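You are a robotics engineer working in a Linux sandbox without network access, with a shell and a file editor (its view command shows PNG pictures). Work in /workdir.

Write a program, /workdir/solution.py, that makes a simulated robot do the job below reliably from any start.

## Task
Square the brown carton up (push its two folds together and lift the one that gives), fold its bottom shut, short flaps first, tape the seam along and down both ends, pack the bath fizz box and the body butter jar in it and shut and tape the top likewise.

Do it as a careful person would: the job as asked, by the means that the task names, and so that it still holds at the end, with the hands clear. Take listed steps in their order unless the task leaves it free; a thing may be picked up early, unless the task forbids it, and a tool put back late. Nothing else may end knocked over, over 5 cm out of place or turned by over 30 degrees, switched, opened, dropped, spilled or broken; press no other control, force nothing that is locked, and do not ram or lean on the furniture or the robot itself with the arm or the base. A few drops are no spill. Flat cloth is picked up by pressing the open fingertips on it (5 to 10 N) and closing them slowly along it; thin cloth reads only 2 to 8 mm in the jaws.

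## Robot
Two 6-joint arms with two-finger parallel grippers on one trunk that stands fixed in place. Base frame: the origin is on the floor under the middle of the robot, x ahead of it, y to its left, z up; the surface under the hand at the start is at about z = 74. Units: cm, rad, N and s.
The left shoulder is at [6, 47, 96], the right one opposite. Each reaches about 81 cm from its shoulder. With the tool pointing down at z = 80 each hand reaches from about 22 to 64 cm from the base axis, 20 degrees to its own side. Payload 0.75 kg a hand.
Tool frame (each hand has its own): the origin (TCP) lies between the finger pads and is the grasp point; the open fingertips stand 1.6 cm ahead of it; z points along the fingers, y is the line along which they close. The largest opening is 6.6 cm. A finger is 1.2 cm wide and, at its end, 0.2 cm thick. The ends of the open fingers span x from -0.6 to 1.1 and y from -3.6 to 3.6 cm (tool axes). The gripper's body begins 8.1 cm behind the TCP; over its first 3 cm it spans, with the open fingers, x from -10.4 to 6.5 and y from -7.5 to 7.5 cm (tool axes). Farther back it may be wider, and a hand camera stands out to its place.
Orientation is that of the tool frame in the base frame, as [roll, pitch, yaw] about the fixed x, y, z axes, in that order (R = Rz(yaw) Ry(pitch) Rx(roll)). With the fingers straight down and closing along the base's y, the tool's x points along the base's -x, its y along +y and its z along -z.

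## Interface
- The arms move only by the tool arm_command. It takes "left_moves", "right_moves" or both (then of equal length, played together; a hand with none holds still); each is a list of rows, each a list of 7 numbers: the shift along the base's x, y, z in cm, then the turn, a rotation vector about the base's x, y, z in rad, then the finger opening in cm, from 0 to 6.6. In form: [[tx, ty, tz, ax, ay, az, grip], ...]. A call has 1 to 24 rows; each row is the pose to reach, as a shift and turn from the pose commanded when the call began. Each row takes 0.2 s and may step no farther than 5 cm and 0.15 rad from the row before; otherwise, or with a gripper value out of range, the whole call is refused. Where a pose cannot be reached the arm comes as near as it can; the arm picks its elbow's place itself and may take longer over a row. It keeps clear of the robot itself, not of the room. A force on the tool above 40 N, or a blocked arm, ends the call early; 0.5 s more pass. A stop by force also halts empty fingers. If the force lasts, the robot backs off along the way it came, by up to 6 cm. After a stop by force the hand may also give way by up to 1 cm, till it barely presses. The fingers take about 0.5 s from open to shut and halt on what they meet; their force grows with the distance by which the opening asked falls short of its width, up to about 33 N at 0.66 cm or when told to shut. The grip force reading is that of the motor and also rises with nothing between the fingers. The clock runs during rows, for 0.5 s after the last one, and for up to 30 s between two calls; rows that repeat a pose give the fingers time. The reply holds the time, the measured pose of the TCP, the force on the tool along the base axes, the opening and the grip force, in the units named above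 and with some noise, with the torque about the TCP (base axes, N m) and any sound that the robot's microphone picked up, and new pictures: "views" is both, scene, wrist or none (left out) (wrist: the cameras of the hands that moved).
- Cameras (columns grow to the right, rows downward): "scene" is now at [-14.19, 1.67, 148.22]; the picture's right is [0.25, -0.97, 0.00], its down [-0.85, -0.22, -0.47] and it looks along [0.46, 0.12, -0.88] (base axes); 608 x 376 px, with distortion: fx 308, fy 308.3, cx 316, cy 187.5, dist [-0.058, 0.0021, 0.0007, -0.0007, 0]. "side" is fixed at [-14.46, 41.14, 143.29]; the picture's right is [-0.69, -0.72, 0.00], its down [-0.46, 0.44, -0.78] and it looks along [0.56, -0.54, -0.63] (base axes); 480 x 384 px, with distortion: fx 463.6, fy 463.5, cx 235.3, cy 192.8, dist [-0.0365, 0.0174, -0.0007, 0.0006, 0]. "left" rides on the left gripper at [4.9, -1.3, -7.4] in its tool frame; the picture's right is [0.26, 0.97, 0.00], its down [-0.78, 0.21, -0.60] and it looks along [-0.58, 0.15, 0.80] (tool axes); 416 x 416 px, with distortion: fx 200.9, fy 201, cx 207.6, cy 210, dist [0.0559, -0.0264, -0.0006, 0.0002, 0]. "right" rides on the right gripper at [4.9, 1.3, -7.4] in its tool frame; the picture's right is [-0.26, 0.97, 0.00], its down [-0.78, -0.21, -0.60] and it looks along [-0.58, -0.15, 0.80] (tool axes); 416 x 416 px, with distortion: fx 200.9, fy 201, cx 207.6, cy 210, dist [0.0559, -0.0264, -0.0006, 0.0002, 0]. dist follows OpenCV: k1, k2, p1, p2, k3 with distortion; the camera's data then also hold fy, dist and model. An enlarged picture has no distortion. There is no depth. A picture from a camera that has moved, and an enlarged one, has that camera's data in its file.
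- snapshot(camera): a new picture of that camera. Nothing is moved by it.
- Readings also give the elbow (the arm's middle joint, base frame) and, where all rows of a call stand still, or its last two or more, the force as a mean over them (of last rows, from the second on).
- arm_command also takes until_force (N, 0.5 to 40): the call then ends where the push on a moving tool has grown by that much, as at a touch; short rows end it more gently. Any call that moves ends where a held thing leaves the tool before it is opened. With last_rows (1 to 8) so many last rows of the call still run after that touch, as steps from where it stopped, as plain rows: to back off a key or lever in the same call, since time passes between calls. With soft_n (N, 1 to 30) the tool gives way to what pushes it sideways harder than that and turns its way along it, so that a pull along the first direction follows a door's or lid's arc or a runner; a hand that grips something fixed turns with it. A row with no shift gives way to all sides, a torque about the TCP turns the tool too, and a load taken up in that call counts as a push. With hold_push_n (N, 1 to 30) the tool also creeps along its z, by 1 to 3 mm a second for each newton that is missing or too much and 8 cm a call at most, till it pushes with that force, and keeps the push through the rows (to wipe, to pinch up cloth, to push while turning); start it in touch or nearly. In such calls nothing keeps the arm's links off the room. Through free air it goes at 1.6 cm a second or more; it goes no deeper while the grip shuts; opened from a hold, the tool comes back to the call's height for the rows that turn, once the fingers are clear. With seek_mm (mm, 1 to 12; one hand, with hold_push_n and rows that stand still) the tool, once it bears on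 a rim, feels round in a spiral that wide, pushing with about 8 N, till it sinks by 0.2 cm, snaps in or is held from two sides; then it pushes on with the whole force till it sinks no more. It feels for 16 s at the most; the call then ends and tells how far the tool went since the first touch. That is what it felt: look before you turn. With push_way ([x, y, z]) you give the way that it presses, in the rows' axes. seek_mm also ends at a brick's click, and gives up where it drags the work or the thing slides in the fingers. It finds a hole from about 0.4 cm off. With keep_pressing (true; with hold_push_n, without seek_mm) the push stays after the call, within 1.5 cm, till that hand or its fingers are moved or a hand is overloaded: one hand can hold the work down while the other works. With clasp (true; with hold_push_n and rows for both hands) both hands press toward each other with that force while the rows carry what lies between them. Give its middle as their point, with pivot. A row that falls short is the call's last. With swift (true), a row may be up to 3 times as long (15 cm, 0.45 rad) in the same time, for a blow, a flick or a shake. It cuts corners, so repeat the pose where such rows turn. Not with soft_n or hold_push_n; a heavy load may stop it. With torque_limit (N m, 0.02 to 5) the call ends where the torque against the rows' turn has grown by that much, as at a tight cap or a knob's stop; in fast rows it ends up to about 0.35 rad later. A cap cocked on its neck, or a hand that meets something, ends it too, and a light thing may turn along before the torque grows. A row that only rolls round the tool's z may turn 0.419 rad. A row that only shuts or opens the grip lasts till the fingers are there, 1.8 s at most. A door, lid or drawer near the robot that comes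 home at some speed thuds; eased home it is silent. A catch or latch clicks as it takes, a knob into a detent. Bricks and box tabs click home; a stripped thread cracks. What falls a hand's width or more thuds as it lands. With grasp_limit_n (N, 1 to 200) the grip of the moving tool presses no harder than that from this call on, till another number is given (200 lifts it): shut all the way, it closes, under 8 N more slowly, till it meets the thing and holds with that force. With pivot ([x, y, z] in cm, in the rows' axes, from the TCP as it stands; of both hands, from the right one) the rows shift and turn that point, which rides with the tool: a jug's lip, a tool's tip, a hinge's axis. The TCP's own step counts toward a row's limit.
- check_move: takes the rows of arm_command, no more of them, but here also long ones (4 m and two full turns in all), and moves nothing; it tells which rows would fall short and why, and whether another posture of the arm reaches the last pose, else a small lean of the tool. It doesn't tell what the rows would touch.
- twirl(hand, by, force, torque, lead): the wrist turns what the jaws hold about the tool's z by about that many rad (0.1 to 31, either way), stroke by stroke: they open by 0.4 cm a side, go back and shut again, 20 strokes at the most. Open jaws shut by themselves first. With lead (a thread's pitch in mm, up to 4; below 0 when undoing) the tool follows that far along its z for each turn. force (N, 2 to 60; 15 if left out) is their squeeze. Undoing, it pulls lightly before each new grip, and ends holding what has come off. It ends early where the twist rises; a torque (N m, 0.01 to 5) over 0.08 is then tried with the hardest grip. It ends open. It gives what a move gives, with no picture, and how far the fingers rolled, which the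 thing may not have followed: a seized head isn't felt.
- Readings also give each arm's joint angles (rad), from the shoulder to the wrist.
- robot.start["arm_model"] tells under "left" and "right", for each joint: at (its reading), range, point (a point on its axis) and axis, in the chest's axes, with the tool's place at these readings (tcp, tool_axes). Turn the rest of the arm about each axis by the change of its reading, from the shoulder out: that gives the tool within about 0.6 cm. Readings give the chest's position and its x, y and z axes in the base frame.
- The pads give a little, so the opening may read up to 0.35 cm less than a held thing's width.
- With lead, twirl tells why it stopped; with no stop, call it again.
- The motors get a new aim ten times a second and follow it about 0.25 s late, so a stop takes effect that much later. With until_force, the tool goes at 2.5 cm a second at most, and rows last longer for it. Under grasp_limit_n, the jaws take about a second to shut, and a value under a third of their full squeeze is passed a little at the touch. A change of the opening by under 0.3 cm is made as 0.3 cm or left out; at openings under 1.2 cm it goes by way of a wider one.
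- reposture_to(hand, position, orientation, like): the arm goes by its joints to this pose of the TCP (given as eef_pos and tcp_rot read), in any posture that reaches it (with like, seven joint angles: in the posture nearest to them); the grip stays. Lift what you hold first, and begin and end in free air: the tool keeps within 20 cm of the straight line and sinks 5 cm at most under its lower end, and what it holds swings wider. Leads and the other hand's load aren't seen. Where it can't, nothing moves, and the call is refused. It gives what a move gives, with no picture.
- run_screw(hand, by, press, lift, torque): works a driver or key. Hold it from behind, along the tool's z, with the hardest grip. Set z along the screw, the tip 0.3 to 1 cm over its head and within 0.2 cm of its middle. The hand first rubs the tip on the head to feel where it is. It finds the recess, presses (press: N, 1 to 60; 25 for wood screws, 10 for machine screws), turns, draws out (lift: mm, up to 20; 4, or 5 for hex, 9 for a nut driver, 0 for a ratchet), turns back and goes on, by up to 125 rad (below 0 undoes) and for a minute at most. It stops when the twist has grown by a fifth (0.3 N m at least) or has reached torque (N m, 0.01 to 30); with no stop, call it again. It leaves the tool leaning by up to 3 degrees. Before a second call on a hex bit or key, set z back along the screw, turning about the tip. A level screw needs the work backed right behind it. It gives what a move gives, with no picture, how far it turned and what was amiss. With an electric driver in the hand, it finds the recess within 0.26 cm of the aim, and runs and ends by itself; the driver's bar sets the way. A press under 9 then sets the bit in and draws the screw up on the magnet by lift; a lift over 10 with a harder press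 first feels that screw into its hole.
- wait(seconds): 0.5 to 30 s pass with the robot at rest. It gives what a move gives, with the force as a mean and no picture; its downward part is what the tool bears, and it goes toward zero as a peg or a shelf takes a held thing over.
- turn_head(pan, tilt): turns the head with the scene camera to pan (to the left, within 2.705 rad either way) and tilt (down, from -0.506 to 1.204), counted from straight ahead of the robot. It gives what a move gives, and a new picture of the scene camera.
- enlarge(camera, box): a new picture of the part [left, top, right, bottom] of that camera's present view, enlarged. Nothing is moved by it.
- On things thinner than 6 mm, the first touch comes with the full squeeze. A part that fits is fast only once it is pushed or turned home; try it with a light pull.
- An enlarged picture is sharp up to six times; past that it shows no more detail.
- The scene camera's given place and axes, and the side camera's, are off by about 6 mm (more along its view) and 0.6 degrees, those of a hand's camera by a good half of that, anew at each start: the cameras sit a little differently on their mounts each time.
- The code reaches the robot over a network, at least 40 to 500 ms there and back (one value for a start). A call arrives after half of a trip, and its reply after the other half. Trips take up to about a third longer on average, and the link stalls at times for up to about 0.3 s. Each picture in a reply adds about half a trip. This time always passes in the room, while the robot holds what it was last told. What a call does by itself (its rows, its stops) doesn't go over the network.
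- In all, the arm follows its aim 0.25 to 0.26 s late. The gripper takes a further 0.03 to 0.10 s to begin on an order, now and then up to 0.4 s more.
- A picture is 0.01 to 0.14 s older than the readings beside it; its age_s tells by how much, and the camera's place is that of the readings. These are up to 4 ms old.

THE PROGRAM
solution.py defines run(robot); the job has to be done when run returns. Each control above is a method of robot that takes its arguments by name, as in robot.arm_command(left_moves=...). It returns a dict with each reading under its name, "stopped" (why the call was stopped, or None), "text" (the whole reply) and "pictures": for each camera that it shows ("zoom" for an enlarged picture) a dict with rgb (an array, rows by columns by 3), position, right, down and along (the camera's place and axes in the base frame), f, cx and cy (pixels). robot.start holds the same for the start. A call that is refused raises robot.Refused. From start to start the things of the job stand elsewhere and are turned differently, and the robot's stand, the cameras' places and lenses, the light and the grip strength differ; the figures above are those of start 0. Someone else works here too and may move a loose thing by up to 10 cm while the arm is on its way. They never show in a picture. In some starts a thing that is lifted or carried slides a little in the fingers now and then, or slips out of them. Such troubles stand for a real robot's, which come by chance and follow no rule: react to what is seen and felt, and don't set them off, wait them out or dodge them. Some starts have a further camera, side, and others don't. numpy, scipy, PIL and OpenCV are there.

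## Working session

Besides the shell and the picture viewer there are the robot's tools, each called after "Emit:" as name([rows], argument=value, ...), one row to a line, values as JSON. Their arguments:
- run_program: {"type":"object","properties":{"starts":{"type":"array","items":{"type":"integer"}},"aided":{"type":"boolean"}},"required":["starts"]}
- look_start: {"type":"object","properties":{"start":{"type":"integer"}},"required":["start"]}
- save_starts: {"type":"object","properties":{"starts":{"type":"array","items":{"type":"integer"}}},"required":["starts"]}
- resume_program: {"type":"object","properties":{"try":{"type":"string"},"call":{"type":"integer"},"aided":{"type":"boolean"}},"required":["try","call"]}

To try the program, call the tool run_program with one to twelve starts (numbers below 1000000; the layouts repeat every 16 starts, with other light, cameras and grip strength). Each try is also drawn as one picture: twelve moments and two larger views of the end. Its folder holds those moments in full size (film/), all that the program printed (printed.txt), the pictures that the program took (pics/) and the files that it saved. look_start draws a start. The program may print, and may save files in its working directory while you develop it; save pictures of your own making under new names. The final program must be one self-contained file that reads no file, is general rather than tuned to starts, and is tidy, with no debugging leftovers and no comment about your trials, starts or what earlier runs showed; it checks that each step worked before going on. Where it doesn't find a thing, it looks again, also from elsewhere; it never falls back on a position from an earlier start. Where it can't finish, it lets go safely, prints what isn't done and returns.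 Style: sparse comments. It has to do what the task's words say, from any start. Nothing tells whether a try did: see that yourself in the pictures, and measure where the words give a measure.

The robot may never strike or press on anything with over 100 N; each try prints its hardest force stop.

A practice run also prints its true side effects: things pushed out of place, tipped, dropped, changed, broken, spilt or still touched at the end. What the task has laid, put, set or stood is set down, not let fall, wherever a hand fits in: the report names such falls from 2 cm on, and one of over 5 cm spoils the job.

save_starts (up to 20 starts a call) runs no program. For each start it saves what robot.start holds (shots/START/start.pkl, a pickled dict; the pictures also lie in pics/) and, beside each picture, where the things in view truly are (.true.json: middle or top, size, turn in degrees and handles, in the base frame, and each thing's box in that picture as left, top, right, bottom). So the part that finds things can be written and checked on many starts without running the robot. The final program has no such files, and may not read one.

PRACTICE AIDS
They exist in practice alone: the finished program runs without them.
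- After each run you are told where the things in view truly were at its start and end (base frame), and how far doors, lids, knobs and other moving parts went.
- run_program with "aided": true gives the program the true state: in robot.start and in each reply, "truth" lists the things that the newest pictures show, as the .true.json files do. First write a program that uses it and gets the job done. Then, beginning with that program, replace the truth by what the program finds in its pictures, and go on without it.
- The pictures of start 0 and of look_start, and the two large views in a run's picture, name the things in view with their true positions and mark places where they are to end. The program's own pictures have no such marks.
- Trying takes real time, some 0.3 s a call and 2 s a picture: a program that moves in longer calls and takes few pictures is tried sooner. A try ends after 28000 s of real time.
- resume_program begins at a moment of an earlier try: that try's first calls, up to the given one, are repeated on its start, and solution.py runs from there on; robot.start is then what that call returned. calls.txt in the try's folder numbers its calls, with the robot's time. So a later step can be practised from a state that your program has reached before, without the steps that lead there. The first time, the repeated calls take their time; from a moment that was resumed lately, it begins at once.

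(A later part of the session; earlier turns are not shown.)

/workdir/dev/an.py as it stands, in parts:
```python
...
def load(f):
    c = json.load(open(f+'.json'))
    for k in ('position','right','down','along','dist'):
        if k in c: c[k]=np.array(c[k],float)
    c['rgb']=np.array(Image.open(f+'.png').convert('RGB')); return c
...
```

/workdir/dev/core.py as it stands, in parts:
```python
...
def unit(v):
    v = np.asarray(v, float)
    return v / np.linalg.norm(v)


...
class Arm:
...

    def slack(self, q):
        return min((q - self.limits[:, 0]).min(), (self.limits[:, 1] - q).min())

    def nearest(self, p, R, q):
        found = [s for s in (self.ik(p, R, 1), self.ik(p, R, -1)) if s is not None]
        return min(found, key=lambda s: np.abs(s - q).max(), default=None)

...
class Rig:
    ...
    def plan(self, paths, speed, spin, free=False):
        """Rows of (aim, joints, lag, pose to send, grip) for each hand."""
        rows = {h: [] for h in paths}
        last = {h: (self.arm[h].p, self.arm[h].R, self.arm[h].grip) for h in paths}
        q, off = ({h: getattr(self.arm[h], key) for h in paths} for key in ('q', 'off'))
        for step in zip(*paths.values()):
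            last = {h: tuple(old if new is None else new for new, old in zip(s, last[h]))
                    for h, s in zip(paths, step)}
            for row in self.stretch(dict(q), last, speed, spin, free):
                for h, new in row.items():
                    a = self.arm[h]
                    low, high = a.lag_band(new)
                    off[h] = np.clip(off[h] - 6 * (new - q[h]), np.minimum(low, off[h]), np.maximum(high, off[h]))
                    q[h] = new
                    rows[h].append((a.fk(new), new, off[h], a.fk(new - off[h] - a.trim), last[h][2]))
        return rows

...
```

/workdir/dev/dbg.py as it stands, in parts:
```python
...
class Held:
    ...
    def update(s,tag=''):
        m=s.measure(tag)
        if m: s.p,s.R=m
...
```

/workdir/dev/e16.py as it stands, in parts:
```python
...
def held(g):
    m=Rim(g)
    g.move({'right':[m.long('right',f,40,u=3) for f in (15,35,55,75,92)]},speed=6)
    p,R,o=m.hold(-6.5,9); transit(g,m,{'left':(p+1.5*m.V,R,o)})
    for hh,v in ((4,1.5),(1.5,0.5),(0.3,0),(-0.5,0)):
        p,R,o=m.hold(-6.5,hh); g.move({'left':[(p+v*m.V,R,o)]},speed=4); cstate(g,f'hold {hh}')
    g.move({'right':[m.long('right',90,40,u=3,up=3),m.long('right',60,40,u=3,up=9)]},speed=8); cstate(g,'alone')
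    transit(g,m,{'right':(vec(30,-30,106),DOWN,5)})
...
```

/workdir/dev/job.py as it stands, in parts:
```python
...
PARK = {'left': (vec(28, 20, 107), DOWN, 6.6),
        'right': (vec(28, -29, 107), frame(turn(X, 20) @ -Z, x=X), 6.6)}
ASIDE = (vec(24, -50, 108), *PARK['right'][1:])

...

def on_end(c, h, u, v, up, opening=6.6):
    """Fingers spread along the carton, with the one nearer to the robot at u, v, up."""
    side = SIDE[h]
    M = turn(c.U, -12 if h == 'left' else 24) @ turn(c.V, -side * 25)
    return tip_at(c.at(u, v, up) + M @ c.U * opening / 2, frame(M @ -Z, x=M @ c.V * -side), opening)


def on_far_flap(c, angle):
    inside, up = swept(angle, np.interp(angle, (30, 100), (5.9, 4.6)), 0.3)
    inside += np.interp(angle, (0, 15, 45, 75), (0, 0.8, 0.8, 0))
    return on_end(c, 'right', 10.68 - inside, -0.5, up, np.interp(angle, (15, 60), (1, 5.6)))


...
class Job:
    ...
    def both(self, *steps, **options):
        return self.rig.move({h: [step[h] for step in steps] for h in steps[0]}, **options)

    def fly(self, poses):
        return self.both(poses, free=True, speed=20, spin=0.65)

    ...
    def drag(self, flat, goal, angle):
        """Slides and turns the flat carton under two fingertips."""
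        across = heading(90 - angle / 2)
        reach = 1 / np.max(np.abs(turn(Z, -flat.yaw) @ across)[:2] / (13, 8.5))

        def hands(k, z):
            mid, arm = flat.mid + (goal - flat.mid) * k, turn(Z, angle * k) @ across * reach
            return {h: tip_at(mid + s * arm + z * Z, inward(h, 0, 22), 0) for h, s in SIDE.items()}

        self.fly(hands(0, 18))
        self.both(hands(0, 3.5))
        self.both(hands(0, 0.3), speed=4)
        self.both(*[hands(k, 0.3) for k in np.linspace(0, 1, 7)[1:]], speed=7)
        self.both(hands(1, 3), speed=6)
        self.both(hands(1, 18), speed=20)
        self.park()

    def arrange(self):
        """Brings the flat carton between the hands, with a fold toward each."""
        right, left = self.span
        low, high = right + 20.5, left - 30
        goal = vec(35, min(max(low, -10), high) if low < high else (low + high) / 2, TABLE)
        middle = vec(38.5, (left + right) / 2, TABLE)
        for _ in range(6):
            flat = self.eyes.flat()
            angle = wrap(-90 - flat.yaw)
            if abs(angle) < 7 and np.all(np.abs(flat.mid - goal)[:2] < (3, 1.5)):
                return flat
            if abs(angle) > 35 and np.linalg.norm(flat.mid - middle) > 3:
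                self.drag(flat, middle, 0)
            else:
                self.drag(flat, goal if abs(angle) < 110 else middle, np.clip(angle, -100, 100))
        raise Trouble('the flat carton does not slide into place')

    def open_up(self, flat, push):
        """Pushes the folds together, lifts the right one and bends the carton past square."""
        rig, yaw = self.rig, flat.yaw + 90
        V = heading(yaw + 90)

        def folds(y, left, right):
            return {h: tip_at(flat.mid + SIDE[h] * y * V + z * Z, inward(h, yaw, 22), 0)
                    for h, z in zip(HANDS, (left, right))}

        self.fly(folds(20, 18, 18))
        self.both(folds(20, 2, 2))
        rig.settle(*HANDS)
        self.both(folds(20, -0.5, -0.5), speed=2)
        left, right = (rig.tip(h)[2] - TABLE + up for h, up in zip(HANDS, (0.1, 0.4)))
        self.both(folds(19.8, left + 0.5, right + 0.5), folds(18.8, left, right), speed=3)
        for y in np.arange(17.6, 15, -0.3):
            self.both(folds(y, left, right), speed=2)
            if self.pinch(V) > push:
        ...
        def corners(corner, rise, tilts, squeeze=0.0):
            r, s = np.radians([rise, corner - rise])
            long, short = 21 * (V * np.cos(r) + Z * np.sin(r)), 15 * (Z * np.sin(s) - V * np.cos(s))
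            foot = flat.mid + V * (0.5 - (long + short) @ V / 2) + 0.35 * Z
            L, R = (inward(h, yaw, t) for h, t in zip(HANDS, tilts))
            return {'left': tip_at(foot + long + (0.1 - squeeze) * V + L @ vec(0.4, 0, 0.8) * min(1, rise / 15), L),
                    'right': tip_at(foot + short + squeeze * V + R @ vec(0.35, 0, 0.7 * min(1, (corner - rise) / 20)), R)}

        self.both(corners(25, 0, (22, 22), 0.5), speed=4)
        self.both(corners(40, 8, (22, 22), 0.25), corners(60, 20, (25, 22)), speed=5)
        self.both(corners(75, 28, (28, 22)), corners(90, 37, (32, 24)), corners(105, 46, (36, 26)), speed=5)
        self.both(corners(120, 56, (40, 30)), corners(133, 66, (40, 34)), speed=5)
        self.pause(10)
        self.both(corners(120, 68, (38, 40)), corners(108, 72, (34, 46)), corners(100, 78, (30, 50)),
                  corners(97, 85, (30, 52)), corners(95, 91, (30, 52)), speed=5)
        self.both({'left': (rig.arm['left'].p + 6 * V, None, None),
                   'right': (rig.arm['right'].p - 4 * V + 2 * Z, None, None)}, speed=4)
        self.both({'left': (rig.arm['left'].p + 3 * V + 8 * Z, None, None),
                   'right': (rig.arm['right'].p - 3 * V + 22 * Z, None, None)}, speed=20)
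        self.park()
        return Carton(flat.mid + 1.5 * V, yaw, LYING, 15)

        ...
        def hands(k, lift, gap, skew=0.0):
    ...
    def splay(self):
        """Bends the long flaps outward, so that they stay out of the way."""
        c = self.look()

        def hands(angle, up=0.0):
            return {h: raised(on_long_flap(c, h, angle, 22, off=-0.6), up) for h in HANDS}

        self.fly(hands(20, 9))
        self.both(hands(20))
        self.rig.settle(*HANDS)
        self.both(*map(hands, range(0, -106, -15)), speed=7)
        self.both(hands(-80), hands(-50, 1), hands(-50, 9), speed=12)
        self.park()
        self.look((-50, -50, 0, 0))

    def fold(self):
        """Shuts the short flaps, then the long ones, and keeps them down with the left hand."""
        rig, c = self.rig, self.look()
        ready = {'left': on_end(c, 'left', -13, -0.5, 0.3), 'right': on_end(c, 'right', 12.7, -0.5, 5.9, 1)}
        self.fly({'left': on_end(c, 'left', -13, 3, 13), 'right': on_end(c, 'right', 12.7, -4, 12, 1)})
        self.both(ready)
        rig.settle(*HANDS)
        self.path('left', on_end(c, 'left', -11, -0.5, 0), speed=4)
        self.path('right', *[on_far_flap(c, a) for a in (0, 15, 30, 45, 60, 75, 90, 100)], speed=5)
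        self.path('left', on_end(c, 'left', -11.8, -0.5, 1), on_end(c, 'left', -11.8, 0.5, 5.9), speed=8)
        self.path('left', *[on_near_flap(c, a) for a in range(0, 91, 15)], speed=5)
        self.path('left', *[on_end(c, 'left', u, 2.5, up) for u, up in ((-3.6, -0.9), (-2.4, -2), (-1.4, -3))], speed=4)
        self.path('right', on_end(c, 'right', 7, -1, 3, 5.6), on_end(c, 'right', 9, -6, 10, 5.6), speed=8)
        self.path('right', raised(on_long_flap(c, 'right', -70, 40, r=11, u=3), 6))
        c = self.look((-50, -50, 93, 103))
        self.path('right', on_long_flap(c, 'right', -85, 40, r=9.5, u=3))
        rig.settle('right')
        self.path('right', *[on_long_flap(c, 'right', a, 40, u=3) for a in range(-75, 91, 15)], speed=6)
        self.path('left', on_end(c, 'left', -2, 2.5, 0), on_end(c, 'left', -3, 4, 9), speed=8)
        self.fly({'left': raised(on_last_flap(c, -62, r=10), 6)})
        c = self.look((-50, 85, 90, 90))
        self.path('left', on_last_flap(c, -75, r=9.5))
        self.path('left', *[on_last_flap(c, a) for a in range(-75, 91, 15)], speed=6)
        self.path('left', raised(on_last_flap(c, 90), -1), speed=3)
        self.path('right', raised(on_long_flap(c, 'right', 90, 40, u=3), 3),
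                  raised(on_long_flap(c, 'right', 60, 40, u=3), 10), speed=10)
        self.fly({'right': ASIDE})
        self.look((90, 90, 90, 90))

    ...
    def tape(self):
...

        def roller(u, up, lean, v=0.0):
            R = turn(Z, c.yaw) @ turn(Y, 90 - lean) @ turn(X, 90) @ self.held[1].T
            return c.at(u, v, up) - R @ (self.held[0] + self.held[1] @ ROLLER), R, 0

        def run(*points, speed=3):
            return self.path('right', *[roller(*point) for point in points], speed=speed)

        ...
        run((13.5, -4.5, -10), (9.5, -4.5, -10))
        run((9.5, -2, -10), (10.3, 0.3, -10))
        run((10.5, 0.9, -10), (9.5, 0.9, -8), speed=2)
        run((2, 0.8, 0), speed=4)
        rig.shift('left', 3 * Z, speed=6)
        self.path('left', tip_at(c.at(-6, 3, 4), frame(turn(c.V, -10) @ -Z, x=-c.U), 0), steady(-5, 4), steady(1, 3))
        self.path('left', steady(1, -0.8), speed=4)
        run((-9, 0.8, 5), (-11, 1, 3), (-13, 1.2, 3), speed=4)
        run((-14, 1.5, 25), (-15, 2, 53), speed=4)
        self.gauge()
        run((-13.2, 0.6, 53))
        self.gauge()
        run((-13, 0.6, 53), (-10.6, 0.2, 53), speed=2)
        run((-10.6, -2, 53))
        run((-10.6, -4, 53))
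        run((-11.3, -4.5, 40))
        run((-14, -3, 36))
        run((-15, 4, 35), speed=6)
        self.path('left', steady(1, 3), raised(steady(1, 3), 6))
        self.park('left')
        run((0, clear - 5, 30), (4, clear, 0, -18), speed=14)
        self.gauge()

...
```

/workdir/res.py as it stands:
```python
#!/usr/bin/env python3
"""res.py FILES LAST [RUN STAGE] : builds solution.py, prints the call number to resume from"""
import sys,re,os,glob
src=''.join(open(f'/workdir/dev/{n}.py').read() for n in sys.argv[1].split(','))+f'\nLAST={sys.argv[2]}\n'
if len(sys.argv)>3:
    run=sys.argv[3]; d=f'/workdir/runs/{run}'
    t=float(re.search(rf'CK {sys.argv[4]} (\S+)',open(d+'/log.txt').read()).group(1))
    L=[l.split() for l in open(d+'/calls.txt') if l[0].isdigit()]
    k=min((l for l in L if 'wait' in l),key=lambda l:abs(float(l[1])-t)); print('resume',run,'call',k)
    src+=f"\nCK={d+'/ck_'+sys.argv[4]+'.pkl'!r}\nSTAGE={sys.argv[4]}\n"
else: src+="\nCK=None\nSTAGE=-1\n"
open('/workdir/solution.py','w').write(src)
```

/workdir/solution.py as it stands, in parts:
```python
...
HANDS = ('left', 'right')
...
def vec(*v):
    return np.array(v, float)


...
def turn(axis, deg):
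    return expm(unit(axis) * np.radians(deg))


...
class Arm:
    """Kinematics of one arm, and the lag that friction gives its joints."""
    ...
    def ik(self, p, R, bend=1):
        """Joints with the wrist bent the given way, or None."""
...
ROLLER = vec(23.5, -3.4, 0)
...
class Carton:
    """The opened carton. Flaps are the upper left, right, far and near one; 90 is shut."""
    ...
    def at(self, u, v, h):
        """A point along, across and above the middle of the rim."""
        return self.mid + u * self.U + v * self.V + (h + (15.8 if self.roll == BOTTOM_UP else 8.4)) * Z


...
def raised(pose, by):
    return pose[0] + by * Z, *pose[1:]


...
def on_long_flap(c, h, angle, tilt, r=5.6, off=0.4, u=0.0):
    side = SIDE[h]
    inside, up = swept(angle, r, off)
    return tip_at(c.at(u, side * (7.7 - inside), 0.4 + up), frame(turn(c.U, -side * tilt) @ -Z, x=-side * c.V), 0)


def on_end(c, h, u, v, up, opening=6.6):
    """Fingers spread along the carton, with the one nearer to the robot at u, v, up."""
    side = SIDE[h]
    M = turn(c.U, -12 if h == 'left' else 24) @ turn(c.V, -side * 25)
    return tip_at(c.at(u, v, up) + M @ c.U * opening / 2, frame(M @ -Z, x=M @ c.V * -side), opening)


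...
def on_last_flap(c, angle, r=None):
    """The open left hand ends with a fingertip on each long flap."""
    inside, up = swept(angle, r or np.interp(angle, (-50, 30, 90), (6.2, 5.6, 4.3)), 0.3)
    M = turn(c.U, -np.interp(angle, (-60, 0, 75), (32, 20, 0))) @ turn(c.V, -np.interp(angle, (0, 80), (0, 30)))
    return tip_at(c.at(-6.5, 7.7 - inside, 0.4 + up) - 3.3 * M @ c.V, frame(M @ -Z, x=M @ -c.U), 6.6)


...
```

```bash
cd /workdir && cat > dev/x.py <<'EOF'
import runpy,pickle,sys,os,numpy as np
os.chdir('/tmp')
S=runpy.run_path('/workdir/solution.py'); globals().update(S)
st=pickle.load(open('/workdir/shots/12/start.pkl','rb')); A={h:Arm(st,h) for h in HANDS}
pts=np.array([(13,-4.5,-10),(9.5,-4,-10),(10,1,-10),(0,1,0),(-11,1,3),(-13,1.2,3),(-14,1.5,25),(-15,2,53),(-10.6,0,53),(-10.6,-4,53),(-11.3,-4.5,40),(-14,-3,36),(-15,4,35)])
path=np.concatenate([np.linspace(a,b,6) for a,b in zip(pts,pts[1:])])
for roll,cxs in((90,(32.5,35,37)),(270,(38,))):
 for cx in cxs:
  for cy in (-4,-8):
   for az in (-14,-5,4):
    c=Carton(vec(cx,cy,74),az,roll); o=f'{roll} {cx} {cy} {az:3}: '
    for phi in (5,14,22,30):
        sag=turn(X,180)@turn(Y,phi); held=vec(0,0,1.4)-sag@vec(4.3,0,-1.7),sag; Q=[]
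        for u,h,lean in path:
            R=turn(Z,c.yaw)@turn(Y,90-lean)@turn(X,90)@held[1].T; p=c.at(u,0,h)-R@(held[0]+held[1]@ROLLER); q=A['right'].ik(p,R,-1); Q.append(np.full(6,np.nan) if q is None else q)
        Q=np.array(Q); o+=f'{np.abs(Q[:,4]).min():.2f} '
    W=lambda h,P: np.linalg.norm(P[0]-20*P[1][:,2]-A[h].shoulder)
    o+=f"| far {W('right',on_end(c,'right',12.7,-4,12,1)):.0f} {W('right',on_end(c,'right',12.7,-.5,5.9,1)):.0f} wedge {W('left',on_end(c,'left',-3,4,9)):.0f} splay {W('left',raised(on_long_flap(c,'left',20,22),9)):.0f} hold {W('left',on_last_flap(c,90)):.0f}"
    print(o)
EOF
python3 dev/x.py; tail -5 /tmp/mock_start12/log.txt | cut -c1-200
```

```text
90 32.5 -4 -14: 0.40 0.14 nan nan | far 57 57 wedge 51 splay 56 hold 50
90 32.5 -4  -5: 0.41 0.16 0.08 nan | far 61 61 wedge 51 splay 54 hold 52
90 32.5 -4   4: 0.42 0.15 0.02 nan | far 64 64 wedge 52 splay 53 hold 55
90 32.5 -8 -14: 0.41 0.13 0.12 nan | far 56 55 wedge 54 splay 58 hold 53
90 32.5 -8  -5: 0.40 0.16 0.08 nan | far 59 59 wedge 55 splay 57 hold 56
90 32.5 -8   4: 0.41 0.11 0.04 nan | far 62 61 wedge 55 splay 56 hold 58
90 35 -4 -14: 0.41 0.14 nan nan | far 59 59 wedge 52 splay 57 hold 50
90 35 -4  -5: 0.40 0.19 0.07 0.29 | far 63 63 wedge 52 splay 56 hold 52
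90 35 -4   4: 0.48 0.19 0.04 nan | far 66 66 wedge 53 splay 54 hold 55
90 35 -8 -14: 0.42 0.14 0.11 nan | far 58 58 wedge 55 splay 60 hold 54
90 35 -8  -5: 0.38 0.19 0.06 nan | far 61 61 wedge 55 splay 58 hold 56
90 35 -8   4: 0.49 0.19 nan nan | far 64 63 wedge 56 splay 57 hold 59
90 37 -4 -14: 0.41 0.14 0.10 nan | far 61 61 wedge 53 splay 58 hold 51
90 37 -4  -5: 0.40 0.20 nan nan | far 64 64 wedge 53 splay 57 hold 53
90 37 -4   4: 0.53 0.25 nan nan | far 67 67 wedge 54 splay 55 hold 55
90 37 -8 -14: 0.43 0.15 0.09 nan | far 59 59 wedge 56 splay 61 hold 54
90 37 -8  -5: 0.40 0.17 0.06 0.26 | far 63 62 wedge 56 splay 59 hold 57
90 37 -8   4: 0.56 0.28 0.07 nan | far 66 65 wedge 57 splay 58 hold 59
270 38 -4 -14: 0.68 0.40 0.16 0.09 | far 59 60 wedge 50 splay 56 hold 49
270 38 -4  -5: 0.69 0.45 0.24 0.04 | far 63 63 wedge 51 splay 54 hold 52
270 38 -4   4: 0.79 0.50 nan nan | far 66 66 wedge 51 splay 53 hold 54
270 38 -8 -14: 0.70 0.43 0.18 0.07 | far 58 58 wedge 54 splay 58 hold 53
270 38 -8  -5: 0.71 0.46 0.25 0.04 | far 61 62 wedge 54 splay 57 hold 56
270 38 -8   4: 0.83 0.52 0.25 nan | far 64 64 wedge 55 splay 55 hold 58
               ~~~~~~~~~~~~^^^^^^^^^^^^^^^^^^^^^^^^^^^^^^^^^^
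  File "/workdir/solution.py", line 204, in stretch
    raise Trouble('a wrist would have to flip over')
<run_path>.Trouble: a wrist would have to flip over
```

```bash
cd /workdir && python3 - <<'EOF'
s=open('dev/job.py').read()
s=s.replace("ASIDE = (vec(24, -50, 108), *PARK['right'][1:])","ASIDE = (vec(30, -50, 106), *PARK['right'][1:])")
s=s.replace("def on_end(c, h, u, v, up, opening=6.6):","def on_end(c, h, u, v, up, opening=6.6, lean=25):").replace("turn(c.V, -side * 25)","turn(c.V, -side * lean)")
s=s.replace("""    return on_end(c, 'right', 10.68 - inside, -0.5, up, np.interp(angle, (15, 60), (1, 5.6)))""","""    return on_end(c, 'right', 10.68 - inside, -0.5, up, np.interp(angle, (15, 60), (1, 5.6)),
                  np.interp(angle, (0, 60), (12, 25)))""")
s=s.replace("on_end(c, 'right', 12.7, -0.5, 5.9, 1)}","on_end(c, 'right', 12.7, -0.5, 5.9, 1, 12)}").replace("on_end(c, 'right', 12.7, -4, 12, 1)})","on_end(c, 'right', 12.7, -4, 11, 1, 12)})")
s=s.replace("self.fly(hands(20, 9))","self.fly(hands(20, 7))")
s=s.replace("""        def roller(u, up, lean, v=0.0):
            R = turn(Z, c.yaw) @ turn(Y, 90 - lean) @ turn(X, 90) @ self.held[1].T
""","""        def roller(u, up, lean, v=0.0, bank=0.0):
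            R = turn(Z, c.yaw) @ turn(X, bank) @ turn(Y, 90 - lean) @ turn(X, 90) @ self.held[1].T
""")
s=s.replace("""        run((-14, 1.5, 25), (-15, 2, 53), speed=4)
""","""        bank = max(0, np.degrees(np.arcsin(self.held[1][2, 0])) - 5)
        run((-13.5, 1.5, 3, 0, bank), (-14.5, 1.8, 35, 0, bank), (-15, 2, 53), speed=5)
""")
s=s.replace("run((0, clear - 5, 30), (4, clear, 0, -18), speed=14)","run((-10, clear - 5, 35, -4, bank), (4, clear, 0, -18, bank), speed=14)")
open('dev/job.py','w').write(s)
EOF
./res.py core,things,stub,job,hooks 99 && for i in 12 1 6 7 14; do python3 dev/mock.py $i 2>&1 | tail -8 | cut -c1-250; done
```

```text
calls 318 clock 556
left qmin [ 0.42 -0.09  0.9  -2.37 -1.19 -1.37] qmax [1.37 0.96 2.11 0.87 1.61 2.96]
right qmin [-0.4  -0.68  0.86 -2.97 -1.66 -2.79] qmax [1.88 0.98 2.66 1.31 1.67 1.86]
right near singular {141: np.float64(0.3), 140: np.float64(0.2)}
calls 326 clock 577
left qmin [ 0.31 -0.09  0.81 -2.37 -1.19 -1.74] qmax [1.37 0.99 2.23 0.87 1.61 2.96]
right qmin [-0.4  -0.68  0.85 -2.97 -1.66 -2.79] qmax [1.88 0.98 2.66 1.31 1.71 2.22]
right near singular {149: np.float64(0.3), 148: np.float64(0.2)}
    for row in self.stretch(dict(q), last, speed, spin, free):
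               ~~~~~~~~~~~~^^^^^^^^^^^^^^^^^^^^^^^^^^^^^^^^^^
  File "/workdir/solution.py", line 197, in stretch
    row = {h: joints(h, todo[-1], rows[-1][h]) for h in start}
              ~~~~~~^^^^^^^^^^^^^^^^^^^^^^^^^^
  File "/workdir/solution.py", line 189, in joints
    raise Trouble(f'the {h} hand cannot reach {np.round(aim[h][0])}')
<run_path>.Trouble: the left hand cannot reach [ 37. -11.  96.]
calls 318 clock 558
left qmin [ 0.26 -0.11  0.9  -2.37 -1.19 -1.51] qmax [1.37 0.96 2.26 0.87 1.61 2.96]
right qmin [-0.4  -0.68  0.71 -2.97 -1.66 -2.79] qmax [1.88 0.98 2.66 1.31 1.68 2.18]
right near singular {141: np.float64(0.3), 140: np.float64(0.2)}
calls 318 clock 555
left qmin [ 0.49 -0.09  0.57 -2.37 -1.19 -1.06] qmax [1.37 1.11 1.86 0.84 1.72 2.96]
right qmin [-0.4  -0.68  1.   -2.97 -1.72 -2.79] qmax [1.88 0.91 2.66 1.31 1.6  1.59]
right near singular {141: np.float64(0.3), 140: np.float64(0.2)}
```

```bash
cd /workdir && python3 - <<'EOF'
s=open('dev/core.py').read()
s=s.replace("""    def slack(self, q):""","""    def within(self, p, R, grip):
        \"\"\"Draws a pose that is a little too far away back toward the shoulder.\"\"\"
        w = p - self.hand * R[:, 2] - self.shoulder
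        return p - unit(w) * np.clip(np.linalg.norm(w) - self.upper - self.fore + 0.6, 0, 4), R, grip

    def slack(self, q):""")
s=s.replace("""            last = {h: tuple(old if new is None else new for new, old in zip(s, last[h]))
""","""            last = {h: self.arm[h].within(*(old if new is None else new for new, old in zip(s, last[h])))
""")
open('dev/core.py','w').write(s)
s=open('dev/job.py').read()
s=s.replace("self.fly(hands(0, 18))","self.fly(hands(0, 12))").replace("self.both(hands(1, 18), speed=20)","self.both(hands(1, 12), speed=20)").replace("self.fly(folds(20, 18, 18))","self.fly(folds(20, 12, 12))")
s=s.replace("goal = vec(35, min(","goal = vec(34, min(")
s=s.replace("""corners(120, 68, (38, 40)), corners(108, 72, (34, 46)), corners(100, 78, (30, 50)),
                  corners(97, 85, (30, 52)), corners(95, 91, (30, 52)), speed=5)""","""corners(120, 68, (38, 40)), corners(108, 72, (36, 46)), corners(100, 78, (35, 50)),
                  corners(97, 85, (35, 52)), corners(95, 91, (35, 52)), speed=5)""")
open('dev/job.py','w').write(s)
EOF
./res.py core,things,stub,job,hooks 99 && for i in 0 1 2 3 4 6 7 8 9 10 11 13 14 15; do echo -n "$i: "; python3 dev/mock.py $i 2>&1 | grep -v "qmin\|^ \|Traceb" | tr '\n' ' ' | sed 's/np.float64//g' | cut -c1-250; echo; done; ./res.py core,things,stub,job,hooks 2
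```

```text
0: calls 318 clock 556 right near singular {141: (0.3), 140: (0.2)} 

1: calls 326 clock 576 right near singular {149: (0.3), 148: (0.2)} 

2: calls 318 clock 554 right near singular {141: (0.3), 140: (0.2)} 

3: calls 318 clock 555 right near singular {141: (0.3), 140: (0.2)} 

4: calls 318 clock 554 right near singular {141: (0.3), 140: (0.2)} 

6: calls 310 clock 538 right near singular {133: (0.3), 132: (0.2)} 

7: calls 318 clock 557 right near singular {141: (0.3), 140: (0.2)} 

8: FAILED in square_up Trouble('the left hand cannot reach [42. -8. 76.]') calls 26 clock 42 <run_path>.Trouble: the left hand cannot reach [42. -8. 76.] 

9: calls 318 clock 555 right near singular {141: (0.3), 140: (0.2)} 

10: calls 318 clock 557 right near singular {141: (0.3), 140: (0.2)} 

11: calls 318 clock 555 right near singular {141: (0.3), 140: (0.2)} 

13: calls 318 clock 556 right near singular {141: (0.3), 140: (0.2)} 

14: calls 318 clock 554 right near singular {141: (0.3), 140: (0.2)} 

15: calls 318 clock 558 right near singular {141: (0.3), 140: (0.2)} 
```

```bash
cd /workdir && python3 - <<'EOF'
s=open('dev/core.py').read()
a=s.index("        w = p - self.hand * R[:, 2] - self.shoulder\n        return p - unit(w)"); b=s.index("    def slack")
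s=s[:a]+"""        back = unit(self.shoulder + self.hand * R[:, 2] - p)
        for d in np.arange(0, 4, 0.25):
            if self.nearest(p + (d - 0.25) * back, R, self.q) is not None:
                return p + d * back, R, grip
        return p, R, grip

"""+s[b:]
open('dev/core.py','w').write(s)
EOF
./res.py core,things,stub,job,hooks 99 && for i in 8 6; do echo -n "$i: "; python3 dev/mock.py $i 2>&1 | grep -v "qmin\|^ \|Traceb" | tr '\n' ' ' | sed 's/np.float64//g' | cut -c1-250; echo; done; ./res.py core,things,stub,job,hooks 2
```

```text
8: calls 334 clock 588 right near singular {157: (0.3), 156: (0.2)} 

6: calls 310 clock 538 right near singular {133: (0.3), 132: (0.2)} 
```

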